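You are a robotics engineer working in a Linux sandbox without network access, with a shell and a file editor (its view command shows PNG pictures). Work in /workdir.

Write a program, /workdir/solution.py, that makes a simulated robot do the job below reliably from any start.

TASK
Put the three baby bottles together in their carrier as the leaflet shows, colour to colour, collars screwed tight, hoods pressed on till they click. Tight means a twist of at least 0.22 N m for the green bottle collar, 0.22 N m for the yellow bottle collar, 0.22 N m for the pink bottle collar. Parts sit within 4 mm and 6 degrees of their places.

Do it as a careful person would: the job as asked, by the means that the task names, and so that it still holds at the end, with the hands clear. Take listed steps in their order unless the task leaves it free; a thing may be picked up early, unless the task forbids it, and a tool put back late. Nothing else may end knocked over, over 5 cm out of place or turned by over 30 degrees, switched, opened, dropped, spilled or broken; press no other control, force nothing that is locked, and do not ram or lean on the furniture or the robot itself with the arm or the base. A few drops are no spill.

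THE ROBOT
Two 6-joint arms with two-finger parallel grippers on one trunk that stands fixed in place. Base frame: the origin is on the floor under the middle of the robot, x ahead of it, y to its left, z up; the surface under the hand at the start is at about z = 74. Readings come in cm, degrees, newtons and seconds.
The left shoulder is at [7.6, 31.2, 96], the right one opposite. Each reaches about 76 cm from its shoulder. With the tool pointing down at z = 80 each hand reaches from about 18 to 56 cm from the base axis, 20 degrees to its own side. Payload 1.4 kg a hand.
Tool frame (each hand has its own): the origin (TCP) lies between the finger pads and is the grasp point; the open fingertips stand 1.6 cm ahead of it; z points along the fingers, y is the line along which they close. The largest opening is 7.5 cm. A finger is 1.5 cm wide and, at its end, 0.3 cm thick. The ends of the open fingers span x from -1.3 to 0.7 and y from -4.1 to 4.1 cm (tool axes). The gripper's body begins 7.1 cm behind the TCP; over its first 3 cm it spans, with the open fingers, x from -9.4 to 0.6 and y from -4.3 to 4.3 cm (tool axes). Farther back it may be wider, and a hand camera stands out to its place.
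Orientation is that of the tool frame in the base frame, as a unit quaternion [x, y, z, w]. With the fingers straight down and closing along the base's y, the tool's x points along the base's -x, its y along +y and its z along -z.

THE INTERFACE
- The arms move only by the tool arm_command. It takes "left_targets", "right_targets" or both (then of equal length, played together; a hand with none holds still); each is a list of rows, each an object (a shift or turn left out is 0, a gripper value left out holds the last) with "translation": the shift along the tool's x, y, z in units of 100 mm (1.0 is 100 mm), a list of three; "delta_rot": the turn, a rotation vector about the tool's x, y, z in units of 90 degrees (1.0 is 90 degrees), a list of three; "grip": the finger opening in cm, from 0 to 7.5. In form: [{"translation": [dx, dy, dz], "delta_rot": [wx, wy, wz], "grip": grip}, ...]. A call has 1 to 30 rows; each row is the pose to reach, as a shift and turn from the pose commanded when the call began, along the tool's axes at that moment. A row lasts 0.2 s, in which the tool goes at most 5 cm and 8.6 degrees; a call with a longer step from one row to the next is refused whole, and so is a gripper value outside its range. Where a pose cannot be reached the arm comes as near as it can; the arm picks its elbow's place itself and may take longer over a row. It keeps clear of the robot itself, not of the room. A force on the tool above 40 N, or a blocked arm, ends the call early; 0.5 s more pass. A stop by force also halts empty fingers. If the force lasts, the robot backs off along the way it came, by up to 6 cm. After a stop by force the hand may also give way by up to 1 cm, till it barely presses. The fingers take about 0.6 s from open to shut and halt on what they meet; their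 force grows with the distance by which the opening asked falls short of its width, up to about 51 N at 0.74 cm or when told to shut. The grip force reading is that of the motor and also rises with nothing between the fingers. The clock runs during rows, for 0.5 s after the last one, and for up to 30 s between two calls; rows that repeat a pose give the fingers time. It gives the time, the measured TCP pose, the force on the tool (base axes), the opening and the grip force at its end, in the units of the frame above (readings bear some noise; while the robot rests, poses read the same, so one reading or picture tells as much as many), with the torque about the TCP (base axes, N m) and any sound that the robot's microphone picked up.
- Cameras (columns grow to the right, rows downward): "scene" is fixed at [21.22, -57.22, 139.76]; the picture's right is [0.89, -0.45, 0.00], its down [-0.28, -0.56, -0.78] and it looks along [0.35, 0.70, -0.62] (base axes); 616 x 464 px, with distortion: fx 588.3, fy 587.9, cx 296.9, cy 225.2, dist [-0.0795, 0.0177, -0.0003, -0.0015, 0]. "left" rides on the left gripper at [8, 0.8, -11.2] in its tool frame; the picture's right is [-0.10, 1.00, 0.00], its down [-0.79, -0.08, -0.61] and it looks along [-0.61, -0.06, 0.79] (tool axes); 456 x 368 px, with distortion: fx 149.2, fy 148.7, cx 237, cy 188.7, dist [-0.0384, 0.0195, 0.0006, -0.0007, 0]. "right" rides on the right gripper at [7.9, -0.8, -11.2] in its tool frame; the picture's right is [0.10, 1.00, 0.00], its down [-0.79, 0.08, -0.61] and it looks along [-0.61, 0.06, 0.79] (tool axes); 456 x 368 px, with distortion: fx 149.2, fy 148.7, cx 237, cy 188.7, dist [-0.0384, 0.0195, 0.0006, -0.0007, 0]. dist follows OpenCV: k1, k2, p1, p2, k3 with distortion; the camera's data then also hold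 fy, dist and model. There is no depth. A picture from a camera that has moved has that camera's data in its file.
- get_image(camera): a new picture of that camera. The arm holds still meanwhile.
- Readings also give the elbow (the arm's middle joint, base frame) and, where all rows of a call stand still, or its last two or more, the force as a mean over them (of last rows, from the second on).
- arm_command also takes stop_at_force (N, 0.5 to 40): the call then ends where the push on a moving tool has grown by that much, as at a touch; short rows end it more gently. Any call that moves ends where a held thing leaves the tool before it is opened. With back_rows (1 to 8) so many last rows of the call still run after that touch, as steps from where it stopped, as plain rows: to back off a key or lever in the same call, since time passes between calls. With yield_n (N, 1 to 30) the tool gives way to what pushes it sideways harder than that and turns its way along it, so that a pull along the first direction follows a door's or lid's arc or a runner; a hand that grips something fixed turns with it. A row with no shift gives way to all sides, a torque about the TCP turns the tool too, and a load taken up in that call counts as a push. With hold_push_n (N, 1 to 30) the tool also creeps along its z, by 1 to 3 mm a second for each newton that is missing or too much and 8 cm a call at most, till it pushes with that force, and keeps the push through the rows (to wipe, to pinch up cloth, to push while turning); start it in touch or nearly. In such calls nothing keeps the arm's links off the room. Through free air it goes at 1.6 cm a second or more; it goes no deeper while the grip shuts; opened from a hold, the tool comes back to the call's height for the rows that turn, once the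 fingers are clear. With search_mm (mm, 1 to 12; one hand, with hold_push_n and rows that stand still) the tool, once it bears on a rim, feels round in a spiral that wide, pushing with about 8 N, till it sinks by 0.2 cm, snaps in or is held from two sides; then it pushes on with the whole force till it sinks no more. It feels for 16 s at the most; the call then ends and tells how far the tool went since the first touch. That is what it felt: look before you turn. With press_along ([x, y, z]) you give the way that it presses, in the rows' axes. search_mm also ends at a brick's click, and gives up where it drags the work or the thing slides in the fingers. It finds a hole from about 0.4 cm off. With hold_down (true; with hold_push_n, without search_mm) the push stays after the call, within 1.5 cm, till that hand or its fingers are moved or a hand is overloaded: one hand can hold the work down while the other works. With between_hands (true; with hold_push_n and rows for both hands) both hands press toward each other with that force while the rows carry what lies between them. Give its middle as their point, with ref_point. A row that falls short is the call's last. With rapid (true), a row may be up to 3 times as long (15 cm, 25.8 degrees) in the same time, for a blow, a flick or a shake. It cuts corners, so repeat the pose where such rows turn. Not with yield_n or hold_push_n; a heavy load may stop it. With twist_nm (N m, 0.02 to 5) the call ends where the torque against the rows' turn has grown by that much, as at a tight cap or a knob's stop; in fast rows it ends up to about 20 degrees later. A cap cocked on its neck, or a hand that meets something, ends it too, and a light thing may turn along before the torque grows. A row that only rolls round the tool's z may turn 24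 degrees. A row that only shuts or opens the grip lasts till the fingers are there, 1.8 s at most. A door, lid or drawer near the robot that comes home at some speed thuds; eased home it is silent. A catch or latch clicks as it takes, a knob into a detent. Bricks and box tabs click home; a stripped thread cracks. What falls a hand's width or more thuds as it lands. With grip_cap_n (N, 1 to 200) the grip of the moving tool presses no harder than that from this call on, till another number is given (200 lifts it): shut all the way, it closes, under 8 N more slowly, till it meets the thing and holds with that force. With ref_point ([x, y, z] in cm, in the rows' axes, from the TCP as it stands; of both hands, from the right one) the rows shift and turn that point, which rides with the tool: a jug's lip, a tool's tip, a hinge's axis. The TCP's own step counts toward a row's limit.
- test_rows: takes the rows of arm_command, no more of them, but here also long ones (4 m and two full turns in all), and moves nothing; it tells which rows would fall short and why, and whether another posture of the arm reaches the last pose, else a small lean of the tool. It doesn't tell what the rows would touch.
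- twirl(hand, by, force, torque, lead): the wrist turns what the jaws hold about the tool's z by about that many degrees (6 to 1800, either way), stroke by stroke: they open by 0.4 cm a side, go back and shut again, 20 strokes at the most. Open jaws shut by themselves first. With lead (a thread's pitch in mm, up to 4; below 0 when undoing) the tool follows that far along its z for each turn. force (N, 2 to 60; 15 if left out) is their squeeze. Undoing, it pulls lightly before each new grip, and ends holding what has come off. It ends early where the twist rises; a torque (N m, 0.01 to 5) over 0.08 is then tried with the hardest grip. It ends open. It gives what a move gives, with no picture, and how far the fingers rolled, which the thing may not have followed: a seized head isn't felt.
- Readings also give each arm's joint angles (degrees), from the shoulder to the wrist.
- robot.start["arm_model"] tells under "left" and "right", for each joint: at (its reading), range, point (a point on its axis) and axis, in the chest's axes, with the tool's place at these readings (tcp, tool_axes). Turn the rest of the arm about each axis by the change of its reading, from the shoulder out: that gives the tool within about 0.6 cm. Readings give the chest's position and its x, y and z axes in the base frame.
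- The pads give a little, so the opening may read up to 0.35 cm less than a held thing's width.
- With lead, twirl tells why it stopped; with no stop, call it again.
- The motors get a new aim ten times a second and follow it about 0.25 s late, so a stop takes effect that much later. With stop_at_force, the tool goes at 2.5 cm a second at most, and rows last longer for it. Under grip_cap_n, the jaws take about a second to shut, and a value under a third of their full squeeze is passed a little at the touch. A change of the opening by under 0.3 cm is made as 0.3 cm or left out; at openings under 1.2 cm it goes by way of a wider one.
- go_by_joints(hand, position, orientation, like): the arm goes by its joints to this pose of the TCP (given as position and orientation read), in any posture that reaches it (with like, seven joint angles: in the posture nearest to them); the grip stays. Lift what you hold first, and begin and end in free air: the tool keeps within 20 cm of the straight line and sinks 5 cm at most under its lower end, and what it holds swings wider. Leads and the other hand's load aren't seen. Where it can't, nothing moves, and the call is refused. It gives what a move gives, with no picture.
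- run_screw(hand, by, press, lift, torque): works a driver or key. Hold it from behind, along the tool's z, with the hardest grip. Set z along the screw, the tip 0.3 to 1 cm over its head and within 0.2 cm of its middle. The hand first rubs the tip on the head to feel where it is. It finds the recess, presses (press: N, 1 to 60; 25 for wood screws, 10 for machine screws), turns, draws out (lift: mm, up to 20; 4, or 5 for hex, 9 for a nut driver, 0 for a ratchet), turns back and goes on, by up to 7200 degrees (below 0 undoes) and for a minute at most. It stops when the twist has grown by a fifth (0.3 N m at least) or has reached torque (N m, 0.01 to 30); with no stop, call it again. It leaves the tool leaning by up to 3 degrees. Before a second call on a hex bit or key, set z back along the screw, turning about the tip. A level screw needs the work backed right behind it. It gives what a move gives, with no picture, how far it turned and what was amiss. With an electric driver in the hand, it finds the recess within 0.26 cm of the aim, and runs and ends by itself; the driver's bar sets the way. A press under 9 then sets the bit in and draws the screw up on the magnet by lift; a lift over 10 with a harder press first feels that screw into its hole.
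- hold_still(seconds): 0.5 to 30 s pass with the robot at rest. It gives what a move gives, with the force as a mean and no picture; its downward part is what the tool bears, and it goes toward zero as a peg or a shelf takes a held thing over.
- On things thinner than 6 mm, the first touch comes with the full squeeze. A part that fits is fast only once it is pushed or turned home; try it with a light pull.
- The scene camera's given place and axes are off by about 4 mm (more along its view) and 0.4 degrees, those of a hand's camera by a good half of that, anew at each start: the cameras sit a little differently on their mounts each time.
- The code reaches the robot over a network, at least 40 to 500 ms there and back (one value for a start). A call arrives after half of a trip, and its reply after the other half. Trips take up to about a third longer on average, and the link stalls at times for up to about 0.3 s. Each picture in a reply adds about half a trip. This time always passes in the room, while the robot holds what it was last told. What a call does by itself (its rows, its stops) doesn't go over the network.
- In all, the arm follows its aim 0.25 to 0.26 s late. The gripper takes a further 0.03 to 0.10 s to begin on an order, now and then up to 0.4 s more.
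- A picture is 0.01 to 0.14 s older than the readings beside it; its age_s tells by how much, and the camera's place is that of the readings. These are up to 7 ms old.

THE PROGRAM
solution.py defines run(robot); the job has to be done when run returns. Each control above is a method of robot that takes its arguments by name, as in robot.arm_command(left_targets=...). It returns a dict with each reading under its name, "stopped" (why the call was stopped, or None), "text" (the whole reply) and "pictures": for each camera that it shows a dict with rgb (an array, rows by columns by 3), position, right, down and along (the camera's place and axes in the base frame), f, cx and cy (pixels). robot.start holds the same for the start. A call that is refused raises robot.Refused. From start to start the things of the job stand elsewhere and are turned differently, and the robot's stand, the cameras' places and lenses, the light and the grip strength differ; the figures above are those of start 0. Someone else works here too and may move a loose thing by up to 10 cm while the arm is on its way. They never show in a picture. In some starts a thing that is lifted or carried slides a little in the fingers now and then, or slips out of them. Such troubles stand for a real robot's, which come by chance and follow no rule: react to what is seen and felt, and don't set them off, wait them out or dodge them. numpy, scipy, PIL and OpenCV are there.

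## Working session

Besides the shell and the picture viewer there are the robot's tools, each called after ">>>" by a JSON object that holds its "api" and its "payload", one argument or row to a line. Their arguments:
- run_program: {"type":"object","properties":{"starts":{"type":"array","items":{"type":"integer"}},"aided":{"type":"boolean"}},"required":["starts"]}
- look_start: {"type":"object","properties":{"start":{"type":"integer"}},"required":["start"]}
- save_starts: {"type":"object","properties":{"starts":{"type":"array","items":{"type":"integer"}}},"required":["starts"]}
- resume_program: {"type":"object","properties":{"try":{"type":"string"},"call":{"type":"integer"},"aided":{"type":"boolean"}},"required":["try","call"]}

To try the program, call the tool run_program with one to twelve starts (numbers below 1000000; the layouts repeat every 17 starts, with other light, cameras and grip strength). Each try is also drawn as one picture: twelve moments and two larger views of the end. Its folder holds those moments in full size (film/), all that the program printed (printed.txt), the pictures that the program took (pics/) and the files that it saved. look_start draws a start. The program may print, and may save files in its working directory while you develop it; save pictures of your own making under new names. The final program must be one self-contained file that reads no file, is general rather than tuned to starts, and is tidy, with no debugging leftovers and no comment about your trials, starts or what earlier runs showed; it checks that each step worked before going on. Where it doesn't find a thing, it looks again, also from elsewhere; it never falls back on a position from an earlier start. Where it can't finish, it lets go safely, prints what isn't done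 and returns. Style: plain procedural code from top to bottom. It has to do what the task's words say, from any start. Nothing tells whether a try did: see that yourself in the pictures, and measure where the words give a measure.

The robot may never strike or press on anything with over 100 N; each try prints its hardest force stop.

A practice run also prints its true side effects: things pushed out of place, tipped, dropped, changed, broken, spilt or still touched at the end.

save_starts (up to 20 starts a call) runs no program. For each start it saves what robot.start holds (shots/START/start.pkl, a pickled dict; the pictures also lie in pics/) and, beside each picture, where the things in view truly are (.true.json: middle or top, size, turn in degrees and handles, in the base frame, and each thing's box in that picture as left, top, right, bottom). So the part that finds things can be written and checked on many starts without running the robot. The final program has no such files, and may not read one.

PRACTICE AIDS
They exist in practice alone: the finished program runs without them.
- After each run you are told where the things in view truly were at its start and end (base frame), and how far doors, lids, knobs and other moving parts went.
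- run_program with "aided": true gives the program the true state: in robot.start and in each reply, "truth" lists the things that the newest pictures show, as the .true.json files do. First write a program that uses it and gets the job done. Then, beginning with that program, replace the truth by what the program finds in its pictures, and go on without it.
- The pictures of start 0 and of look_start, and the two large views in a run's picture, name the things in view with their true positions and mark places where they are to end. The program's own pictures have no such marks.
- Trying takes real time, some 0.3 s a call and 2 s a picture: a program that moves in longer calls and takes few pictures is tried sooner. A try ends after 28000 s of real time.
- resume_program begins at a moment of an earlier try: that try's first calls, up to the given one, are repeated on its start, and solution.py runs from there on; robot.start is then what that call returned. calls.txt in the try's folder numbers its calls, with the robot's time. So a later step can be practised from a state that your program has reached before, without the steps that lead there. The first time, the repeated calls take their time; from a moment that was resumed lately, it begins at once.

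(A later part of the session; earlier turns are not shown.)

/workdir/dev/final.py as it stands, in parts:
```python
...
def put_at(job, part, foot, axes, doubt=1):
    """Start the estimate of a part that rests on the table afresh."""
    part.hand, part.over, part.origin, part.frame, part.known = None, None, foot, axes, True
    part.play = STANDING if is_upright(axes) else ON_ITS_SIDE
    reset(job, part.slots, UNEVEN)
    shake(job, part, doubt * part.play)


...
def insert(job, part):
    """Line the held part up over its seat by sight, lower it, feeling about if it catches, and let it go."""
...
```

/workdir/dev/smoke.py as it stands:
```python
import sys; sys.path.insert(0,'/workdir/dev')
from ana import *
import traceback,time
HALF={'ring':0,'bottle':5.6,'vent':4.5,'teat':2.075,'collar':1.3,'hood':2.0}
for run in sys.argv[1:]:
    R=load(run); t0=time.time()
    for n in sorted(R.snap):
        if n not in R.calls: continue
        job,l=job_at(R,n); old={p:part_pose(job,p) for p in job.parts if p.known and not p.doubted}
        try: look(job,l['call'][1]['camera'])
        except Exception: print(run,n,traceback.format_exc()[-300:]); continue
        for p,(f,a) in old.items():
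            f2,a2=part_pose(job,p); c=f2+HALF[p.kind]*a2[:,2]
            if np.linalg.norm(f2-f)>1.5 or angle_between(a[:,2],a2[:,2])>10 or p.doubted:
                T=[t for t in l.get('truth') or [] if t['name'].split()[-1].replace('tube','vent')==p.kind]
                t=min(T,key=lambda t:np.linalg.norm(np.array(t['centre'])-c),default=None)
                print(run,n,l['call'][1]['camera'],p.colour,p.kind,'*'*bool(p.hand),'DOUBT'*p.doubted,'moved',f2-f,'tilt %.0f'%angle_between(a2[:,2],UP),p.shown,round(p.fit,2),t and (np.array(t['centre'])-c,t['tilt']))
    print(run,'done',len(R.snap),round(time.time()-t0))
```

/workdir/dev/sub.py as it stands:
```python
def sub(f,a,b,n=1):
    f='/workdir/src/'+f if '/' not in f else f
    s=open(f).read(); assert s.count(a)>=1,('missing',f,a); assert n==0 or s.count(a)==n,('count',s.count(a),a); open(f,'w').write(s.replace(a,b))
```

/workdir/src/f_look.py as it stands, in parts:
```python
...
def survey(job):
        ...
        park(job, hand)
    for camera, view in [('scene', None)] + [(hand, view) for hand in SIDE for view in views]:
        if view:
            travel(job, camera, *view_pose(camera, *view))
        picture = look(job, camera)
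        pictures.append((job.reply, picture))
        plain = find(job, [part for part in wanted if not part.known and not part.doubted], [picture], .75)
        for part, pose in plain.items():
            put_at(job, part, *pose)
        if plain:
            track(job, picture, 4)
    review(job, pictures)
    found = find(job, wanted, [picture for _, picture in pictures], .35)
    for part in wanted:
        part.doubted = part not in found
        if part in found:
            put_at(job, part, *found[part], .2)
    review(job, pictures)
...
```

```bash
cd /workdir && cat src/g_plan.py; cat mk.sh; cat dev/sol_dev.py; cat dev/wrap.py
```

```text
# ---------------------------------------------------------------- choosing grips

# How a part is gripped: the height on it, its width there, the force, how far to lift it out, how far
# behind the pads it comes to be, by how much less the opening may read, and by what share it flattens.
Grip = namedtuple('Grip', 'height width force lift depth give squash', defaults=(15, 5, 0, .38, 0))
GRIP = {'bottle': Grip(10.5, 3.5), 'vent': Grip(8.85, 3.45, force=12, lift=6), 'teat': Grip(1.92, 2, force=3, squash=.11),
        'collar': Grip(1.25, 4.6), 'hood': Grip(1.5, 4.35, lift=5.5)}
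FALLEN_GRIP = {'bottle': Grip(5.5, 5.3, force=6, lift=7, depth=.7, give=2.7, squash=.38),
               'vent': Grip(8.8, 3.45, force=25, lift=6, depth=.3),
               'teat': Grip(1.5, 3.1, force=3, depth=-.15, give=1.5, squash=.15),
               'collar': Grip(1.25, 4.6, depth=.5), 'hood': Grip(1.5, 4.35, lift=5.5, depth=.5)}
# How each kind is seated: its foot's height over the bottle's; then, over that seat, the heights at which
# it is lined up first and last, those it is lowered through, and the one that it has to get below;
# how closely it is lined up, and by how much it may seem to lean once it is let go.
SEAT = {'bottle': Record(height=0, hover=6.5, last=3.7, steps=(2.9, 2.3, 1.7, .4, -.15), home=1, tolerance=.08, tilt=5),
        'vent': Record(height=2.7, hover=10.5, last=9.2, steps=(8.3, 7.5, 5, 2.6, 1.1), home=1.8, tolerance=.2),
        'teat': Record(height=11.3, hover=3.5, last=1.1, steps=(.5, -.05), home=.7, tolerance=.06, tilt=5),
        'collar': Record(height=10.6, hover=7, last=2.4, steps=(1.6, 1, .4, -.2), home=.5, tolerance=.08, tilt=7),
        'hood': Record(height=12.3, hover=5.5, last=1.6, steps=(.9, .3, -.25), home=.5, tolerance=.08, tilt=9)}
ROOM_TO_TAKE, ROOM_TO_LEAVE = 2.1, 1.7      # by how much the fingers open wider than a part
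YAW_STEP = 15
# How far the fingers may lean against a part's axis when it stands and when it lies.
LEANS, WIDE_LEANS = range(-30, 51, 5), range(-90, 91, 5)


def name(part):
    return f'the {part.colour} {part.kind}'


def grip_for(kind, axes):
    return (GRIP if is_upright(axes) else FALLEN_GRIP)[kind]


def usual_hold(height, lean, depth=0):
    """Foot and axis, in the tool frame, of a part that is gripped at this height, lean and depth."""
    axis = tool_frame(0, lean)[2]
    return PAD - [0, 0, depth] - (height + .25 * min(1, abs(lean) / 30) * (not depth)) * axis, axis


def actual_hold(job, part):
    foot, axes = own_pose(job, part)
    return foot, axes[:, 2]


def standing_hold(kind, hold):
    """The hold by which to stand a part on the table. Where the hand can't lean as far as that
    would take, a squat part is put on its edge, from where it tips onto its foot."""
    foot, axis = hold
    lean = np.degrees(np.arctan2(-axis[0], -axis[2]))
    tilt = np.clip(lean - np.clip(lean, -35, 42), -35, 35) * (kind not in ('bottle', 'vent'))
    upward = turn([0, -tilt, 0]) @ axis
    return foot - PROFILE[kind][1, 0] * np.sin(np.radians(abs(tilt))) * upward, upward


def pose_for(hold, foot, axes, yaw):
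    """The tool pose that has a part, held so, at this foot and these axes."""
    frame = axes @ turn(yaw * UP) @ frame_about(hold[1]).T
    return foot - frame @ hold[0], frame


def seat_pose(job, kind, target, above=0):
    """Where a part's foot and axes belong on its ring or bottle."""
    foot, axes = part_pose(job, target)
    return foot + (SEAT[kind].height + POCKET_FLOOR * (target.kind == 'ring') + above) * axes[:, 2], axes


def cheapest(options):
    return min(options, key=lambda option: option.cost, default=None)


def lean_cost(lean):
    return ((lean - 8) / 31) ** 2


def stances(job, hand, hold, foot, axes, opening, cylinders, rise, aslant=False):
    """All yaws about a part at which the hand can be there and `rise` above, each with a cost.
    With `aslant`, the hand may also come in along its fingers."""
    points, found = hand_points(job, opening), {}
    for yaw in range(0, 360, YAW_STEP):
        position, frame = pose_for(hold, foot, axes, yaw)
        lean = np.degrees(np.arctan2(-frame[2, 0], -frame[2, 2]))
        if not -45 < lean < 58 or abs(frame[2, 1]) > (.7 if is_upright(axes) else .2):
            continue
        if joint_slack(inverse(hand, position, frame)) < .1:
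            continue
        for way in [UP, -frame[:, 2]][:1 + aslant]:
            joints = [joints_for(job, hand, position + height * way, frame) for height in (0, rise / 3, rise)]
            slack, own = min(map(joint_slack, joints)), min(own_clearance(hand, q) for q in joints)
            if slack < 3 or own < .6:
                continue
            gap = min(clearance(job, arm_points(job, hand, q, points), cylinders) for q in joints)
            cost = (abs(joints[0][5]) / 120 + abs(joints[0][4] - 90) / 50 + lean_cost(lean) + .5 * (way is not UP)
                    + 1.5 * ramp(slack, 12, 3) ** 2 + 1.5 * ramp(min(q[2] for q in joints), 58, 31) ** 2
                    + 2 * ramp(own, 2.5, .6) ** 2 + 3 * ramp(gap, 1.8, .2) ** 2)
            if gap > .2 and (yaw not in found or cost < found[yaw].cost):
                found[yaw] = Record(hand=hand, hold=hold, yaw=yaw, way=way, cost=cost)
    return found


def grips(job, part, foot, axes, cylinders, rise, styles=None, aslant=False, putting=False):
    """The best stance about a part at this pose for each style of grip (hand and lean) that has one,
    to take it there or, with `putting`, to put it down there."""
    grip, found = part.grip if putting else grip_for(part.kind, axes), {}
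    for hand, lean in styles or [(hand, lean) for hand in SIDE for lean in (LEANS if is_upright(axes) else WIDE_LEANS)]:
        hold = usual_hold(grip.height, lean, grip.depth)
        hold = standing_hold(part.kind, hold) if putting and is_upright(axes) else hold
        stance = cheapest(stances(job, hand, hold, foot, axes, grip.width + ROOM_TO_TAKE, cylinders, rise, aslant).values())
        if stance:
            found[hand, lean] = stance
    return found


def ways_to_take(job, part, cylinders, styles=None):
    foot, axes = part_pose(job, part)
    aslant = part.kind != 'vent' or not is_upright(axes)
    return grips(job, part, foot, axes, cylinders, grip_for(part.kind, axes).lift, styles, aslant)


def finished_bottles(job):
    """Upright cylinders round the bottles as they will stand in the end."""
    return np.array([(*part_pose(job, target)[0][:2], radius, TABLE + top)
                     for target in job.targets.values() for radius, top in ((2.7, 9.5), (2.3, 15), (1, 16.5))])


def will_be_blocked(job, part):
    """Whether a part would be hard to get at once the bottles stand in the carrier."""
    gone = [other for other in job.parts if other.kind in STEPS[:STEPS.index(part.kind) + 1]]
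    cylinders = np.vstack([obstacles(job, gone), finished_bottles(job)])
    return not any(way.cost < 4 for lean in sorted(LEANS, key=lean_cost) for hand in SIDE
                   for way in ways_to_take(job, part, cylinders, [(hand, lean)]).values())


def free_spots(job, part, radius):
    """Bare places of this radius amid the parts, the roomiest and most central first."""
    spots = np.stack(np.meshgrid(np.arange(26, 60, 2), np.arange(-24, 34, 2)), -1).reshape(-1, 2)
    spots = spots[(spots @ job.spread[:, :2].T + job.spread[:, 2]).max(1) < 0]
    cylinders = obstacles(job, [part])
    room = (np.linalg.norm(spots[:, None] - cylinders[:, :2], axis=-1) - cylinders[:, 2]).min(1)
    room = np.minimum(room, job.room[tuple((spots - ROOM_CORNER[:2]).astype(int).T)][:, 0])
    chosen = []
    for index in np.argsort(np.linalg.norm(spots - [38, 0], axis=1) / 6 - np.minimum(room, 7)):
        if room[index] > radius and all(np.linalg.norm(spots[index] - spot[:2]) > 5 for spot in chosen):
            chosen.append(np.r_[spots[index], TABLE])
    return chosen[:10]


def resting_poses(job, part, lying):
    """Feet and axes with which a part can be put down: upright, and if asked also on its side."""
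    poses = [(spot, EYE) for spot in ([job.sockets[part]] if part.kind == 'vent' else free_spots(job, part, 3.6))]
    half = SOLID[part.kind][-1, 1] / 2
    for spot in free_spots(job, part, half + 2)[:3 * lying]:
        for axes in (lying_axes(part.kind, yaw) for yaw in range(0, 360, 45)):
            poses.append((np.r_[spot[:2] - half * axes[:2, 2], TABLE + LYING[part.kind][0]], axes))
    return poses


def plan_grip(job, part, aside=False):
    """The best grip on a part. Where that can't seat it, or it is only to be moved aside,
    the plan also tells where to put it down again."""
    def best(ways, few):
        return sorted(ways, key=lambda style: ways[style].cost)[:6 if few else None]

    axes = part_pose(job, part)[1]
    part.grip, upright = grip_for(part.kind, axes), is_upright(axes)
    around, lift = obstacles(job, [part, part.over]), GRIP[part.kind].lift
    takes = ways_to_take(job, part, around)
    for (hand, lean), stance in takes.items():  # what has failed is not tried again at once
        stance.cost += 1.5 * sum(hand == tried[0] and abs(lean - tried[1]) < 8 for tried in part.styles_tried)
    puts = grips(job, part, *seat_pose(job, part.kind, part.target), obstacles(job, [part, part.target]), SEAT[part.kind].hover)
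    plans = [Record(cost=takes[style].cost + puts[style].cost, style=style, stance=takes[style], detour=[])
             for style in takes if style in puts and not aside and (upright or part.kind == 'vent')]
    if takes and puts and not any(plan.cost < 5 for plan in plans):
        later = around if part.kind == 'bottle' else np.vstack([around, finished_bottles(job)])
        for foot, axes in resting_poses(job, part, not upright):
            there = grips(job, part, foot, axes, around, lift, best(takes, upright), putting=True)
            back = there and grips(job, part, foot, axes, later, lift, best(puts, True) if is_upright(axes) else None)
            if back:
                first = min(there, key=lambda style: takes[style].cost + there[style].cost)
                onward = min(back[style].cost + (puts[style].cost if style in puts else 9 + lean_cost(style[1])) for style in back)
                plans.append(Record(cost=takes[first].cost + there[first].cost + onward + 3 + 3 * part.relays,
                                    style=first, stance=takes[first], detour=[(foot, axes)]))
    if not plans:
        doubt(job, part)
        raise RuntimeError(f'no hand can take {name(part)} to its place')
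    return cheapest(plans)


def plan_stroke(job, bottle):
    """The stance at which to grip a collar for screwing, with the angle it can be turned from there."""
    foot, axes = seat_pose(job, 'collar', bottle)
    grip, cylinders, strokes = GRIP['collar'], obstacles(job, [bottle]), []
    for hand in SIDE:
        for lean in LEANS:
            found = stances(job, hand, usual_hold(grip.height, lean), foot, axes, grip.width + ROOM_TO_LEAVE, cylinders, 4)
            for yaw, first in found.items():
                costs = [first.cost]
                while len(costs) < 9 and (yaw - YAW_STEP * len(costs)) % 360 in found:
                    costs.append(found[(yaw - YAW_STEP * len(costs)) % 360].cost)
                    span = YAW_STEP * (len(costs) - 1)
                    strokes.append(Record(**{**vars(first), 'span': span, 'cost': max(costs) + lean_cost(lean) + 300 / span}))
    if not strokes:
        raise RuntimeError(f'no hand can turn the {bottle.colour} collar')
    return cheapest(strokes)


def plan_press(job, bottle):
    """The stance at which the shut fingers touch the top of a hood."""
    foot, axes = seat_pose(job, 'hood', bottle)
    cylinders, options = obstacles(job, [bottle]), []
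    for hand in SIDE:
        for lean in LEANS:
            for option in stances(job, hand, usual_hold(PROFILE['hood'][-1, 1] + .8, lean), foot, axes, 0, cylinders, 3).values():
                option.cost += 3 * lean_cost(lean)
                options.append(option)
    if not options:
        raise RuntimeError(f'no hand can press the {bottle.colour} hood')
    return cheapest(options)


cd /workdir; cat src/*.py > dev/final.py
python3 - <<'PY'
s=open('/workdir/dev/final.py').read()
a='return Record(piece=piece, rows=rows,'; assert a in s
s=s.replace(a,'return Record(piece=piece, points=points, normals=normals, scale=scale, rows=rows,')
import re
s,n=re.subn(r'(\n( +)for i, j in zip\(\*linear_sum_assignment[^\n]*\n)',r'\1\2    group[i].score = table[i, j]\n',s); assert n==1
open('/workdir/dev/prog.py','w').write(s)
PY
import sys; sys.path.insert(0,'/workdir/dev')
from wrap import run
"""development wrapper: logs every call, and traces the program's functions"""
import sys,time,pickle,copy,traceback,os; sys.path.insert(0,'/workdir/dev')
import numpy as np, prog
from prog import Record
import vis1
np.set_printoptions(precision=2,suppress=True,linewidth=220)
LOG=[]; ST=Record(job=None,truth=[],n=0,ctx=[],pic=None)
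OUT=open('trace.txt','w')
def say(*a):
    print(ST.n,*a,file=OUT); OUT.flush()
class Proxy:
    def __init__(s,r): s.r=r; s.start=r.start; s.Refused=r.Refused
    def __getattr__(s,name):
        def f(**k):
            rep=getattr(s.r,name)(**k); ST.n+=1
            if rep.get('truth') is not None and name=='get_image': ST.truth=rep['truth']
            e={a:b for a,b in rep.items() if a!='pictures'}; e['call']=(name,k,ST.n); e['ctx']=list(ST.ctx)
            if ST.job is not None: e['aim']={h:a.aim.copy() for h,a in ST.job.arms.items()}
            e['pictures']={c:{a:b for a,b in p.items() if a!='rgb'} for c,p in rep['pictures'].items()}
            LOG.append(e)
            if rep.get('heard'): say('HEARD',rep['heard'])
            if name=='arm_command':
                h='left' if 'left_targets' in k else 'right'
                if rep['stopped'] or 'reach' in rep['text']: say('TEXT',[x for x in rep['text'].split('\n') if not x.startswith(('time_s','left_','right_','chest'))])
            return rep
        return f
def snap(job):
    r=job.robot; job.robot=None; room=job.room; job.room=None
    try: return pickle.dumps(job)
    finally: job.robot=r; job.room=room
def tobj(kind,col,foot):
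    T=[t for t in ST.truth if t['name'].split()[-1].replace('tube','vent')==kind and (kind in('vent','teat') or t['name'].startswith(col))]
    if kind=='ring':
        T=[o for o in vis1.truth_objs(ST.truth) if o['kind']=='ring' and o['col']==col]
        return (T[0]['base'],0) if T else None
    if not T: return None
    t=min(T,key=lambda t:np.linalg.norm(np.array(t['centre'])-foot)); return np.array(t['centre']),t['tilt']
HALF={'ring':0,'bottle':5.6,'vent':4.5,'teat':2.075,'collar':1.3,'hood':2.0}
def centre(job,p):
    f,a=prog.part_pose(job,p); return f+HALF[p.kind]*a[:,2],prog.angle_between(a[:,2],prog.UP)
def hook(name,pre=None,post=None,ctx=True):
    f=getattr(prog,name)
    def g(job,*a,**k):
        ST.job=job
        if pre: pre(job,*a,**k)
        if ctx: ST.ctx.append(name)
        try: r=f(job,*a,**k)
        except RuntimeError as e:
            if name in('bring_on','screw','press_hood','recover','move_aside','find_everything','stand_back'): say('TROUBLE',e)
            raise
        finally:
            if ctx: ST.ctx.pop()
        if post: post(r,job,*a,**k)
        return r
    setattr(prog,name,g)
ST.focus=[]
def pre_look(job,cam): LOG.append({'snap':snap(job),'cam':cam,'n':ST.n+1})
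def post_look(pic,job,cam):
    LOG.append({'after':snap(job),'cam':cam,'n':ST.n,'pose':(pic.eye,pic.axes),'focus':[int(p.slots[0]) for p in ST.focus]})
    out=[];E=[]
    for p in ST.focus:
        if not p.known: continue
        c,tl=centre(job,p); t=tobj(p.kind,p.colour,c)
        out.append(f'{p.kind}{"*" if p.hand else ""} {p.shown}/{p.fit:.2f} tilt {tl:.1f}'+(f'/{t[1]} e{c-t[0]}' if t else '')); E.append(c-t[0] if t else None)
    if len(E)==2 and all(e is not None for e in E): out.append(f'REL {E[0]-E[1]}')
    if len(ST.focus)==2 and 'insert' in ST.ctx and ST.focus[0].kind in prog.SEAT: out.append(f'off {prog.part_pose(job,ST.focus[0])[0]-prog.seat_pose(job,ST.focus[0].kind,ST.focus[1])[0]}')
    st=[f'{p.kind[0]}{p.colour[0]}:{p.shown}/{p.fit:.1f}' for p in job.parts if prog.misfits(p,.42)]
    say('  look',cam,' | '.join(out),*(['stray']+st if st else []))
def focus(*p): ST.focus=list(p)
def lean_of(hold): return round(float(np.degrees(np.arctan2(-hold[1][0],-hold[1][2]))))
def pose_str(f,a): return f'{f}'+('' if prog.is_upright(a) else f' lying {np.degrees(np.arctan2(a[1,2],a[0,2])):.0f}')
DROP={}
def drop_hook(job,part):
    """forced drop: carry the part to a free spot and open the fingers there"""
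    todo=DROP.get(part.kind)
    if not todo or getattr(part,'dropped',0): return
    part.dropped=1
    height,tilt=todo.pop(0); hand=part.hand
    if height is None: return
    h0=prog.actual_hold(job,part)
    for tilt,spot in [(t,s) for t in (tilt,-tilt,.7*tilt,-.7*tilt,0) for s in prog.free_spots(job,part,3)]:
        hold=(h0[0],prog.turn([0,tilt,0])@h0[1])
        st=prog.cheapest(prog.stances(job,hand,hold,spot+height*prog.UP,prog.EYE,7.5,prog.obstacles(job),3).values())
        if st: break
    say('FORCED DROP',part.kind,spot,height,tilt)
    prog.travel(job,hand,*prog.pose_for(hold,spot+height*prog.UP,prog.EYE,st.yaw)); prog.set_fingers(job,hand,7.5); job.robot.hold_still(seconds=2)
    job.robot.get_image(camera=hand); say(' LANDED',tobj(part.kind,part.colour,spot))
    raise RuntimeError('forced drop')
def install():
    hook('look',pre_look,post_look,False)
    def pre_bring(j,p): say('FIT',p.colour,p.kind,'->',p.target.colour,'try',p.tries,'t',j.reply['time_s'],'cpu',round(time.process_time()))
    hook('bring_on',pre_bring)
    hook('plan_grip',None,lambda r,j,p,*a:say(' plan',r.stance.hand,'lean',lean_of(r.stance.hold),'yaw',r.stance.yaw,'way',r.stance.way,'cost',round(r.cost,1),'at',pose_str(*prog.part_pose(j,p)),'detour',[pose_str(*d) for d in r.detour]))
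    hook('pick',lambda j,p,s:focus(p),lambda r,j,p,s:(say(' picked',j.arms[s.stance.hand].opening),p.hand and drop_hook(j,p)))
    hook('insert',lambda j,p:(focus(p,p.target),say(' insert')))
    hook('set_down',lambda j,p:(focus(p),say(' set_down')))
    hook('screw',lambda j,b:(focus(b),say('SCREW',b.colour)),lambda r,j,b:say(' TIGHT at',b.turned,np.array(b.twists[-5:]),'base',np.median(b.twists[:12])))
    hook('plan_stroke',None,lambda r,j,b:say(' stroke',r.hand,'lean',lean_of(r.hold),'yaw',r.yaw,'span',r.span,'cost',round(r.cost,1)))
    hook('press_hood',lambda j,b:(focus(b),say('PRESS',b.colour)))
    hook('next_part',lambda j,kind:(say('STEP',kind),LOG.append({'step':snap(j),'n':ST.n,'what':kind})),None,False)
    hook('move_aside',lambda j,p:say('ASIDE',p.colour,p.kind)); hook('recover'); hook('travel'); hook('let_go'); hook('find_everything'); hook('stand_back')
    hook('back_out',lambda j,h:say(' back_out',h)); hook('note_slip',lambda j,p:say(' SLIP',p.kind,prog.part_pose(j,p)[0]))
    hook('doubt',lambda j,p:say(' DOUBT',p.colour,p.kind),None,False)
    def pre_survey(j): focus(); ST.sought=[p for p in j.parts if p.doubted or not p.known]
    def post_survey(r,j):
        for p in ST.sought:
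            c,tl=centre(j,p) if p.known else (np.zeros(3),0); t=tobj(p.kind,p.colour,c)
            if len(ST.sought)<10 or p.doubted: say('  sought',p.colour,p.kind,'LOST' if p.doubted else pose_str(*prog.part_pose(j,p)),'centre',c,'true',t)
        say('SURVEY',[(p.kind[0]+p.colour[0],round(float(getattr(p,'score',0)),2)) for p in ST.sought])
    hook('survey',pre_survey,post_survey)
    hook('settle'); hook('lower',None,lambda r,j,h,*a:say('  lower reached',round(r,2),'F',j.arms[h].force))
    def post_cmd(r,job,h,*a,**k):
        LOG[-1]['tool']=prog.tool_pose(job,h); LOG[-1]['q']=job.arms[h].q.copy(); LOG[-1]['hand']=h
        if ST.ctx[-1:] in(['screw'],['press_hood']): say('   F',job.arms[h].force,'T',job.arms[h].torque,'op',job.arms[h].opening,'p',prog.tool_pose(job,h)[0])
    hook('command',None,post_cmd,False)
def finish():
    say('END cpu',round(time.process_time())); LOG.append({'room':ST.job.room}); pickle.dump(LOG,open('log.pkl','wb'))
def run(robot,steps=None):
    install()
    if steps:
        co=prog.carry_out
        def carry_out(job,kind):
            if kind in steps: co(job,kind)
        prog.carry_out=carry_out
    try: prog.run(Proxy(robot))
    except Exception: say(traceback.format_exc()); print(traceback.format_exc()[-900:])
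    finally: finish()

def resume(robot,run_dir,n,last=None):
    import glob
    install(); L=pickle.load(open(sorted(glob.glob(f'/workdir/runs/{run_dir}*'))[0]+'/log.pkl','rb'))
    l=[l for l in L if 'step' in l and l['n']==n][-1]; job=pickle.loads(l['step']); job.room=L[-1]['room']; job.robot=Proxy(robot); ST.n=n; ST.job=job
    for p in job.parts: vars(p).setdefault('grip',prog.GRIP.get(p.kind))
    try:
        for k in prog.STEPS[prog.STEPS.index(l['what']):prog.STEPS.index(last)+1 if last else None]: prog.carry_out(job,k)
        prog.attempt(job,prog.stand_back); print('all done')
    except Exception: say(traceback.format_exc()); print(traceback.format_exc()[-900:])
    finally: finish()
```

```bash
cd /workdir && python3 - <<'E'
import sys; sys.path.insert(0,'dev')
from sub import sub
sub('src/f_look.py','''            put_at(job, part, *pose)
        if plain''','''            put_at(job, part, *pose, 3)
        if plain''',1)
E
sh mk.sh; grep -n "pose, 3)" dev/final.py; cp dev/sol_dev.py solution.py; python3 dev/lint.py dev/final.py | head -20; timeout 500 python3 dev/smoke.py 049 | tail -5
```

```text
1141:            put_at(job, part, *pose, 3)
unused local __init__ in Record
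unused local opening in hand_blocks
unused local side in hand_blocks
unused local spacing in block_points
unused local position in robot_bodies
unused local frame in robot_bodies
unused local height in arc
unused local sense in arc
unused local foot in pieces_at
unused local axes in pieces_at
unused local job in pieces_of
unused local widest in track
unused local camera_twists in track
unused local twists in track
unused local pieces in part_scores
unused local free in part_scores
unused local height in part_scores
unused local axes in part_scores
unused local pictures in find
unused local pieces in find
049 1166 scene green hood   moved [ 1.5  -1.83 -2.28] tilt 0 48 0.73 (array([-1.68,  0.15, -0.  ]), 180)
049 done 238 36
```

>>> {"api": "run_program", "payload": {
  "starts": [30,31,32,33,27,34],
  "aided": true
}}

```text
start 30: the program ran to its end; ended at 1423 s after 781 calls; force stops 0; side effects: none; picture: runs/050_start30/film.png
truly, at the start (base frame, cm): bottle carrier middle [46.1, 16.6, 75.9], turned -85.0 degrees; green sleeved bottle middle [26.9, 34.1, 79.6], turned 56.0 degrees; vent tube middle [37.5, 45.5, 79.3], turned -90.0 degrees; teat middle [58.0, -19.7, 76.1], turned 152.0 degrees; yellow sleeved bottle middle [56.1, 57.8, 79.6], turned -157.0 degrees; vent tube middle [44.0, 45.5, 79.3], turned -90.0 degrees; teat middle [43.3, -0.3, 76.1], turned -134.0 degrees; pink sleeved bottle middle [56.4, 36.0, 79.6], turned -72.0 degrees; vent tube middle [50.5, 45.5, 79.3], turned -90.0 degrees; teat middle [57.2, 11.1, 76.1], turned 173.0 degrees; green bottle collar middle [41.4, -15.7, 75.3], turned 171.0 degrees; green bottle hood middle [52.6, -10.8, 76.0], turned 167.0 degrees; yellow bottle collar middle [33.0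, 18.1, 75.3], turned -171.0 degrees; yellow bottle hood middle [53.4, -29.8, 76.0], turned 70.0 degrees; pink bottle collar middle [30.9, -15.2, 75.3], turned 92.0 degrees; pink bottle hood middle [35.7, 5.2, 76.0], turned 100.0 degrees
truly, at the end (base frame, cm): bottle carrier middle [46.1, 16.6, 75.9], turned -85.0 degrees; green sleeved bottle middle [45.3, 24.6, 80.3], turned 26.0 degrees; vent tube middle [46.9, 8.6, 81.9], turned -172.0 degrees; yellow sleeved bottle middle [46.1, 16.7, 80.3], turned 145.0 degrees; vent tube middle [46.1, 16.7, 81.9], turned -154.0 degrees; pink sleeved bottle middle [46.8, 8.6, 80.3], turned -122.0 degrees; vent tube middle [45.4, 24.5, 81.9], turned -122.0 degrees; green bottle collar middle [45.3, 24.6, 86.2], turned -30.0 degrees; green bottle hood middle [45.3, 24.6, 88.9], turned -163.0 degrees; yellow bottle collar middle [46.1, 16.7, 86.2], turned -56.0 degrees; yellow bottle hood middle [46.1, 16.7, 88.9], turned 145.0 degrees; pink bottle collar middle [46.8, 8.6, 86.2], turned -146.0 degrees; pink bottle hood middle [46.8, 8.6, 88.9], turned 116.0 degrees; drying stand middle [44.1, 45.5, 76.5], turned -90.0 degrees; teal baby t-shirt middle [49.0, -60.7, 76.0], its own corners (two of the hem, then the upper outer ends) [[46.7, -62.0, 74.1], [41.6, -54.7, 75.0], [44.9, -58.5, 74.8], [56.9, -67.4, 74.1]], the middle of its top edge [49.2, -49.0, 74.2], 32% lying open
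All three bottles are put together.

start 31: the program ran to its end; ended at 1349 s after 748 calls; force stops 0; side effects: none; picture: runs/050_start31/film.png
truly, at the start (base frame, cm): bottle carrier middle [42.3, 15.5, 75.9], turned -89.0 degrees; green sleeved bottle middle [26.1, 29.4, 79.6], turned 20.0 degrees; vent tube middle [27.4, 39.3, 79.3], turned -92.0 degrees; teat middle [43.3, -3.2, 76.1], turned -129.0 degrees; yellow sleeved bottle middle [52.6, 36.4, 79.6], turned -179.0 degrees; vent tube middle [33.9, 39.1, 79.3], turned -92.0 degrees; teat middle [52.7, -12.9, 76.1], turned 90.0 degrees; pink sleeved bottle middle [52.9, 14.2, 79.6], turned -70.0 degrees; vent tube middle [40.4, 38.8, 79.3], turned -92.0 degrees; teat middle [46.5, -10.3, 76.1], turned -57.0 degrees; green bottle collar middle [27.8, -5.6, 75.3], turned -105.0 degrees; green bottle hood middle [53.9, 0.2, 76.0], turned -93.0 degrees; yellow bottle collar middle [30.8, -16.3, 75.3], turned 172.0 degrees; yellow bottle hood middle [39.7, -29.1, 76.0], turned -18.0 degrees; pink bottle collar middle [29.7, 14.0, 75.3], turned -75.0 degrees; pink bottle hood middle [29.7, -30.8, 76.0], turned 54.0 degrees
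truly, at the end (base frame, cm): bottle carrier middle [42.3, 15.5, 75.9], turned -89.0 degrees; green sleeved bottle middle [42.0, 23.5, 80.3], turned -16.0 degrees; vent tube middle [42.4, 7.5, 81.9], turned -156.0 degrees; yellow sleeved bottle middle [42.3, 15.6, 80.3], turned 151.0 degrees; vent tube middle [42.4, 15.5, 81.9], turned -137.0 degrees; pink sleeved bottle middle [42.4, 7.5, 80.3], turned -102.0 degrees; vent tube middle [41.9, 23.5, 81.9], turned -144.0 degrees; green bottle collar middle [42.0, 23.5, 86.2], turned 47.0 degrees; green bottle hood middle [42.0, 23.5, 88.9], turned -122.0 degrees; yellow bottle collar middle [42.3, 15.6, 86.2], turned -58.0 degrees; yellow bottle hood middle [42.3, 15.6, 88.9], turned 44.0 degrees; pink bottle collar middle [42.4, 7.5, 86.2], turned 38.0 degrees; pink bottle hood middle [42.4, 7.5, 88.9], turned -125.0 degrees; drying stand middle [34.1, 39.1, 76.5], turned -93.0 degrees; teal baby t-shirt middle [44.0, -60.7, 76.0], its own corners (two of the hem, then the upper outer ends) [[41.7, -62.0, 74.1], [36.6, -54.7, 75.0], [39.9, -58.5, 74.8], [51.9, -67.4, 74.1]], the middle of its top edge [44.2, -49.0, 74.2], 32% lying open
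Trouble: the pink hood has moved
All three bottles are put together.

start 32: the program ran to its end; ended at 1774 s after 822 calls; force stops 0; side effects: none; picture: runs/050_start32/film.png
truly, at the start (base frame, cm): bottle carrier middle [56.5, 15.9, 75.9], turned 87.0 degrees; green sleeved bottle middle [42.0, 54.8, 79.6], turned 161.0 degrees; vent tube middle [31.8, 41.0, 79.3], turned -88.0 degrees; teat middle [31.4, 20.6, 76.1], turned -152.0 degrees; yellow sleeved bottle middle [29.8, 29.2, 79.6], turned 152.0 degrees; vent tube middle [38.3, 41.2, 79.3], turned -88.0 degrees; teat middle [57.8, -12.5, 76.1], turned -78.0 degrees; pink sleeved bottle middle [56.2, 35.1, 79.6], turned 44.0 degrees; vent tube middle [44.8, 41.5, 79.3], turned -88.0 degrees; teat middle [46.7, 11.2, 76.1], turned -99.0 degrees; green bottle collar middle [62.6, -20.5, 75.3], turned -160.0 degrees; green bottle hood middle [29.0, -0.7, 76.0], turned 37.0 degrees; yellow bottle collar middle [40.8, 2.1, 75.3], turned 156.0 degrees; yellow bottle hood middle [36.5, -10.1, 76.0], turned 59.0 degrees; pink bottle collar middle [38.3, 16.4, 75.3], turned 164.0 degrees; pink bottle hood middle [46.9, -10.5, 76.0], turned -4.0 degrees
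truly, at the end (base frame, cm): bottle carrier middle [57.1, 15.7, 75.9], turned 88.0 degrees; green sleeved bottle middle [56.8, 7.7, 80.3], turned 90.0 degrees; vent tube middle [57.5, 23.7, 81.9], turned -150.0 degrees; yellow sleeved bottle middle [57.2, 15.7, 80.3], turned 125.0 degrees; vent tube middle [57.1, 15.8, 81.9], turned -130.0 degrees; pink sleeved bottle middle [57.6, 23.7, 80.3], turned -3.0 degrees; vent tube middle [56.8, 7.6, 81.9], turned -143.0 degrees; green bottle collar middle [56.8, 7.7, 86.2], turned -28.0 degrees; green bottle hood middle [56.8, 7.7, 88.9], turned 96.0 degrees; yellow bottle collar middle [57.2, 15.7, 86.2], turned -73.0 degrees; yellow bottle hood middle [57.2, 15.7, 88.9], turned 115.0 degrees; pink bottle collar middle [57.6, 23.7, 86.2], turned -100.0 degrees; pink bottle hood middle [57.6, 23.7, 88.9], turned 26.0 degrees; drying stand middle [38.6, 41.3, 76.5], turned -88.0 degrees; teal baby t-shirt middle [49.0, -60.7, 76.0], its own corners (two of the hem, then the upper outer ends) [[46.7, -62.0, 74.1], [41.6, -54.7, 75.0], [44.9, -58.6, 74.8], [56.9, -67.4, 74.1]], the middle of its top edge [49.2, -49.0, 74.2], 32% lying open
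Trouble: the white teat does not sit right
All three bottles are put together.

start 33: the program ran to its end; ended at 1371 s after 788 calls; force stops 0; side effects: none; picture: runs/050_start33/film.png
truly, at the start (base frame, cm): bottle carrier middle [43.0, 5.0, 75.9], turned -90.0 degrees; green sleeved bottle middle [32.2, 11.6, 79.6], turned 81.0 degrees; vent tube middle [27.2, 35.0, 79.3], turned -81.0 degrees; teat middle [35.1, -17.5, 76.1], turned 157.0 degrees; yellow sleeved bottle middle [63.3, 38.5, 79.6], turned 114.0 degrees; vent tube middle [33.6, 36.0, 79.3], turned -81.0 degrees; teat middle [42.4, -36.7, 76.1], turned 180.0 degrees; pink sleeved bottle middle [24.1, 13.0, 79.6], turned -71.0 degrees; vent tube middle [40.0, 37.0, 79.3], turned -81.0 degrees; teat middle [34.7, -10.8, 76.1], turned -17.0 degrees; green bottle collar middle [55.5, -19.0, 75.3], turned 172.0 degrees; green bottle hood middle [61.9, -32.3, 76.0], turned 138.0 degrees; yellow bottle collar middle [24.6, -20.1, 75.3], turned 13.0 degrees; yellow bottle hood middle [55.1, 3.2, 76.0], turned -71.0 degrees; pink bottle collar middle [24.0, -1.5, 75.3], turned -159.0 degrees; pink bottle hood middle [42.8, -17.9, 76.0], turned 168.0 degrees
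truly, at the end (base frame, cm): bottle carrier middle [43.0, 5.0, 75.9], turned -90.0 degrees; green sleeved bottle middle [43.0, 13.1, 80.3], turned 78.0 degrees; vent tube middle [42.7, -3.0, 81.9], turned -171.0 degrees; yellow sleeved bottle middle [43.1, 5.1, 80.3], turned 60.0 degrees; vent tube middle [43.2, 5.1, 81.9], turned -136.0 degrees; pink sleeved bottle middle [42.8, -2.9, 80.3], turned -116.0 degrees; vent tube middle [43.0, 13.1, 81.9], turned -135.0 degrees; green bottle collar middle [43.0, 13.1, 86.2], turned -58.0 degrees; green bottle hood middle [43.0, 13.1, 88.9], turned -164.0 degrees; yellow bottle collar middle [43.1, 5.1, 86.2], turned 148.0 degrees; yellow bottle hood middle [43.1, 5.1, 88.9], turned -75.0 degrees; pink bottle collar middle [42.8, -2.9, 86.2], turned 167.0 degrees; pink bottle hood middle [42.8, -2.9, 88.9], turned -177.0 degrees; drying stand middle [33.6, 35.9, 76.5], turned -80.0 degrees; teal baby t-shirt middle [44.0, -70.7, 76.0], its own corners (two of the hem, then the upper outer ends) [[41.7, -72.0, 74.1], [36.6, -64.7, 75.0], [39.9, -68.6, 74.8], [51.9, -77.4, 74.1]], the middle of its top edge [44.2, -59.0, 74.2], 32% lying open
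All three bottles are put together.

start 27: the program ran to its end; ended at 1452 s after 821 calls; force stops 0; side effects: none; picture: runs/050_start27/film.png
truly, at the start (base frame, cm): bottle carrier middle [52.4, 21.4, 75.9], turned -102.0 degrees; green sleeved bottle middle [46.4, 44.6, 79.6], turned -172.0 degrees; vent tube middle [33.7, 57.3, 79.3], turned -90.0 degrees; teat middle [41.3, 22.8, 76.1], turned -61.0 degrees; yellow sleeved bottle middle [39.5, 31.9, 79.6], turned -179.0 degrees; vent tube middle [40.2, 57.3, 79.3], turned -90.0 degrees; teat middle [42.3, -20.8, 76.1], turned 136.0 degrees; pink sleeved bottle middle [58.9, 44.9, 79.6], turned -112.0 degrees; vent tube middle [46.7, 57.3, 79.3], turned -90.0 degrees; teat middle [50.6, -20.3, 76.1], turned 7.0 degrees; green bottle collar middle [63.7, 11.2, 75.3], turned 113.0 degrees; green bottle hood middle [37.4, 1.1, 76.0], turned 8.0 degrees; yellow bottle collar middle [63.6, -4.5, 75.3], turned 40.0 degrees; yellow bottle hood middle [40.2, 10.3, 76.0], turned -178.0 degrees; pink bottle collar middle [32.7, 13.5, 75.3], turned 77.0 degrees; pink bottle hood middle [53.6, -10.2, 76.0], turned 113.0 degrees
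truly, at the end (base frame, cm): bottle carrier middle [52.5, 21.4, 75.9], turned -102.0 degrees; green sleeved bottle middle [54.3, 29.2, 80.3], turned 154.0 degrees; vent tube middle [54.3, 29.3, 81.9], turned -132.0 degrees; yellow sleeved bottle middle [52.6, 21.3, 80.3], turned 155.0 degrees; vent tube middle [52.7, 21.3, 81.9], turned -161.0 degrees; pink sleeved bottle middle [51.0, 13.6, 80.3], turned -159.0 degrees; vent tube middle [51.0, 13.6, 81.9], turned -146.0 degrees; green bottle collar middle [54.3, 29.2, 86.2], turned 175.0 degrees; green bottle hood middle [54.3, 29.2, 88.9], turned 53.0 degrees; yellow bottle collar middle [52.6, 21.3, 86.2], turned 158.0 degrees; yellow bottle hood middle [52.6, 21.3, 88.9], turned -134.0 degrees; pink bottle collar middle [51.0, 13.6, 86.2], turned -167.0 degrees; pink bottle hood middle [51.0, 13.6, 88.9], turned 161.0 degrees; drying stand middle [40.4, 57.5, 76.5], turned -91.0 degrees; teal baby t-shirt middle [54.0, -50.7, 76.0], its own corners (two of the hem, then the upper outer ends) [[51.7, -52.0, 74.1], [46.6, -44.7, 75.0], [49.9, -48.6, 74.8], [61.9, -57.4, 74.1]], the middle of its top edge [54.2, -39.0, 74.2], 32% lying open
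Trouble: the white teat does not sit right
Trouble: the white teat does not sit right
All three bottles are put together.

start 34: the program ran to its end; ended at 1619 s after 754 calls; force stops 0; side effects: none; picture: runs/050_start34/film.png
truly, at the start (base frame, cm): bottle carrier middle [46.8, 16.6, 75.9], turned -94.0 degrees; green sleeved bottle middle [30.2, 36.8, 79.6], turned 136.0 degrees; vent tube middle [44.1, 54.0, 79.3], turned -124.0 degrees; teat middle [70.2, -11.4, 76.1], turned -161.0 degrees; yellow sleeved bottle middle [34.9, 24.6, 79.6], turned 127.0 degrees; vent tube middle [49.4, 50.3, 79.3], turned -124.0 degrees; teat middle [43.9, -8.5, 76.1], turned -168.0 degrees; pink sleeved bottle middle [45.5, 34.2, 79.6], turned 1.0 degrees; vent tube middle [54.8, 46.6, 79.3], turned -124.0 degrees; teat middle [57.9, 15.2, 76.1], turned 32.0 degrees; green bottle collar middle [59.4, 7.8, 75.3], turned 24.0 degrees; green bottle hood middle [36.4, 4.2, 76.0], turned -42.0 degrees; yellow bottle collar middle [35.6, 13.7, 75.3], turned 121.0 degrees; yellow bottle hood middle [32.0, -8.0, 76.0], turned -63.0 degrees; pink bottle collar middle [59.4, -11.5, 75.3], turned -70.0 degrees; pink bottle hood middle [58.1, -2.9, 76.0], turned 66.0 degrees
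truly, at the end (base frame, cm): bottle carrier middle [46.8, 16.7, 75.9], turned -94.0 degrees; green sleeved bottle middle [47.4, 24.6, 80.3], turned 50.0 degrees; vent tube middle [47.3, 24.7, 81.9], turned 180.0 degrees; yellow sleeved bottle middle [46.8, 16.8, 80.3], turned 109.0 degrees; pink sleeved bottle middle [46.3, 8.8, 80.3], turned -63.0 degrees; green bottle collar middle [47.4, 24.6, 86.2], turned 112.0 degrees; green bottle hood middle [47.4, 24.6, 88.9], turned 4.0 degrees; yellow bottle collar middle [46.8, 16.8, 86.2], turned -84.0 degrees; yellow bottle hood middle [46.8, 16.8, 88.9], turned -48.0 degrees; pink bottle collar middle [46.3, 8.8, 86.2], turned 55.0 degrees; pink bottle hood middle [46.3, 8.8, 88.9], turned 81.0 degrees; teal baby t-shirt middle [49.0, -55.7, 76.0], its own corners (two of the hem, then the upper outer ends) [[46.7, -57.0, 74.1], [41.6, -49.7, 75.0], [44.9, -53.6, 74.8], [56.9, -62.4, 74.1]], the middle of its top edge [49.2, -44.0, 74.2], 32% lying open; drying stand middle [49.4, 50.4, 76.5], turned -125.0 degrees
All three bottles are put together.
```

```bash
cd /workdir; ls runs | tail -8; for r in runs/050_*; do echo == $r; grep "TROUBLE\|TIGHT\|DOUBT\|sought\|SLIP\|HEARD" $r/trace.txt | cut -c1-170; done
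```

```text
048_start25
049_start20
050_start27
050_start30
050_start31
050_start32
050_start33
050_start34
== runs/050_start27
243 TROUBLE the white teat does not sit right
329 TROUBLE the white teat does not sit right
476  TIGHT at 630 [0.11 0.1  0.06 0.14 0.51] base 0.08499999999999999
588  TIGHT at 630 [0.13 0.15 0.08 0.18 0.51] base 0.09
688  TIGHT at 630 [0.09 0.1  0.1  0.17 0.47] base 0.095
728 HEARD snap
773 HEARD snap
816 HEARD snap
== runs/050_start30
432  TIGHT at 645 [0.1  0.16 0.1  0.38 0.53] base 0.1
544  TIGHT at 630 [0.12 0.13 0.17 0.18 0.43] base 0.095
644  TIGHT at 630 [0.12 0.13 0.13 0.26 0.41] base 0.09
685 HEARD snap
731 HEARD snap
776 HEARD snap
== runs/050_start31
396  TIGHT at 630 [0.08 0.1  0.09 0.16 0.53] base 0.1
499  TIGHT at 630 [0.06 0.15 0.07 0.23 0.44] base 0.08499999999999999
602  TIGHT at 645 [0.08 0.08 0.17 0.32 0.53] base 0.11
606 TROUBLE the pink hood has moved
652 HEARD snap
697 HEARD snap
743 HEARD snap
== runs/050_start32
260 TROUBLE the white teat does not sit right
441  TIGHT at 660 [0.08 0.1  0.3  0.38 0.69] base 0.1
550  TIGHT at 630 [0.11 0.12 0.13 0.25 0.62] base 0.1
686  TIGHT at 630 [0.16 0.11 0.09 0.19 0.4 ] base 0.095
729 HEARD snap
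772 HEARD snap
817 HEARD snap
== runs/050_start33
414  TIGHT at 630 [0.15 0.13 0.14 0.18 0.41] base 0.10500000000000001
522  TIGHT at 630 [0.11 0.12 0.09 0.19 0.49] base 0.1
652  TIGHT at 630 [0.1  0.12 0.11 0.18 0.59] base 0.095
697 HEARD snap
741 HEARD snap
783 HEARD snap
== runs/050_start34
408  TIGHT at 690 [0.35 0.32 0.31 0.36 0.49] base 0.08
511  TIGHT at 630 [0.06 0.11 0.12 0.19 0.42] base 0.1
623  TIGHT at 630 [0.1  0.13 0.14 0.25 0.45] base 0.095
664 HEARD snap
706 HEARD snap
749 HEARD snap
```

View /workdir/runs/050_start27/film.png

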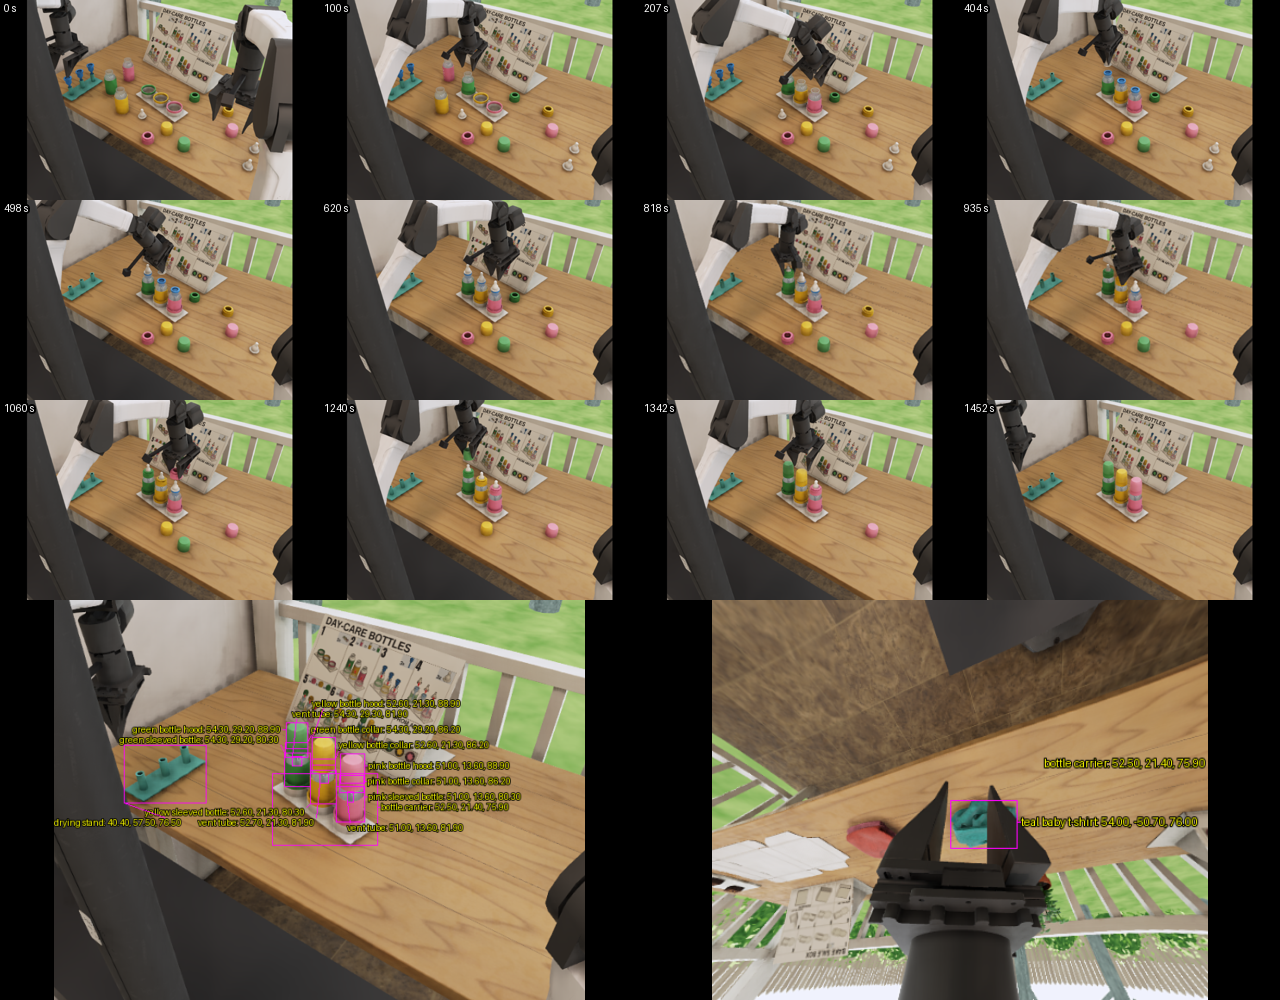

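```bash
cd /workdir && cat dev/tr.sh; sh dev/tr.sh runs/050_start27 222 262 | cut -c1-230; echo ......; sh dev/tr.sh runs/050_start27 308 345 | cut -c1-230
```

```text
awk -v a=$2 -v b=$3 '$1>=a && $1<=b' /workdir/runs/$1/trace.txt | grep -v "STEP\|   F \[" | grep -v "look [a-z]* *$" | cut -c1-${4:-215}
......awk: fatal: cannot open file `/workdir/runs/runs/050_start27/trace.txt' for reading: No such file or directory
awk: fatal: cannot open file `/workdir/runs/runs/050_start27/trace.txt' for reading: No such file or directory
```

```bash
cd /workdir && awk '$1>=383 && $1<=409' runs/050_start34/trace.txt | cut -c1-200; grep -n "stroke" runs/050_start34/trace.txt; echo; sh dev/tr.sh runs/050_start32 240 275 | cut -c1-230
```

```text
383    F [ 7.6 -1.2 -0.4] T [-0.05 -0.04 -0.08] op 6.26 p [46.67 24.12 87.05]
384   look left bottle 84/0.91 tilt 0.3/0 e[-0.68 -0.27 -0.03]
385    F [ 5.5 -0.5  2.2] T [ 0.1  -0.02 -0.08] op 4.48 p [46.63 24.14 87.08]
386    F [-2.4 -0.4 13.4] T [ 0.05 -0.2   0.04] op 4.48 p [46.54 24.22 86.83]
387    F [ 1.5  1.1 18.8] T [ 0.01 -0.23  0.07] op 4.48 p [46.43 24.1  86.88]
388    F [-3.6  0.5 16.9] T [-0.1  -0.18  0.09] op 4.48 p [46.4  24.22 86.87]
389    F [-1.9  2.  17.2] T [-0.2  -0.03  0.12] op 4.48 p [46.34 24.19 86.87]
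390    F [-2.4  1.8 17.9] T [-0.27 -0.08  0.08] op 4.48 p [46.35 24.27 86.86]
391    F [ 2.5  0.  20.8] T [-0.24  0.18  0.08] op 4.48 p [46.3  24.28 86.86]
392    F [ 3.9 -1.5 21.1] T [-0.24  0.17  0.11] op 4.48 p [46.35 24.31 86.84]
393    F [ 5.2 -1.8  3.7] T [-0.04  0.03 -0.04] op 4.48 p [46.39 24.31 87.12]
394    F [ 4.7 -0.5 -0.3] T [ 0.03  0.03 -0.06] op 6.26 p [46.21 24.39 87.  ]
395    F [ 6.7 -0.4 -0.5] T [-0.09 -0.04 -0.05] op 6.26 p [46.71 24.11 86.87]
396   look left bottle 84/0.85 tilt 0.3/0 e[-0.62 -0.28 -0.03]
397    F [ 3.7  0.6 -0.6] T [-0.09  0.   -0.01] op 4.48 p [46.59 24.01 86.79]
398    F [-4.4  0.3 12.1] T [ 0.02  0.02 -0.01] op 4.48 p [46.52 24.15 86.48]
399    F [-1.8 -0.8 18. ] T [0.09 0.19 0.12] op 4.48 p [46.47 24.19 86.44]
400    F [ 0.  -0.2 20.7] T [ 0.22 -0.2   0.35] op 4.48 p [46.41 24.13 86.45]
401    F [-2.3 -0.4 18. ] T [0.14 0.12 0.32] op 4.48 p [46.38 24.12 86.47]
402    F [ 1.3 -0.5 20.9] T [ 0.04 -0.12  0.31] op 4.48 p [46.32 24.15 86.5 ]
403    F [-1.3  0.1 16.4] T [0.07 0.1  0.36] op 4.48 p [46.26 24.13 86.53]
404    F [ 3.1 -0.5 20.3] T [-0.04  0.24  0.49] op 4.48 p [46.34 24.13 86.53]
405    F [ 1.4 -0.1  2.8] T [-0.04 -0.01 -0.07] op 4.48 p [46.36 24.14 86.79]
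406    F [-7.   0.2 -0.3] T [-0.01 -0.02 -0.05] op 6.29 p [46.43 24.23 86.81]
407    F [ 1.3 -0.2 -2.9] T [-0.12 -0.05 -0.03] op 6.29 p [46.34 24.25 87.73]
408    F [-0.5 -0.9 -2.9] T [-0.1  -0.06  0.01] op 6.29 p [46.57 24.23 90.75]
408  TIGHT at 690 [0.35 0.32 0.31 0.36 0.49] base 0.08
408 STEP collar
408 FIT yellow collar -> yellow try 1 t 862.5 cpu 66
408  plan left lean 5 yaw 270 way [0. 0. 1.] cost 0.8 at [35.   13.51 74.06] detour []
165:333  stroke left lean 5 yaw 90 span 120 cost 3.4
251:440  stroke left lean 10 yaw 15 span 120 cost 3.4
333:547  stroke left lean 10 yaw 30 span 120 cost 3.3
awk: fatal: cannot open file `/workdir/runs/runs/050_start32/trace.txt' for reading: No such file or directory
```

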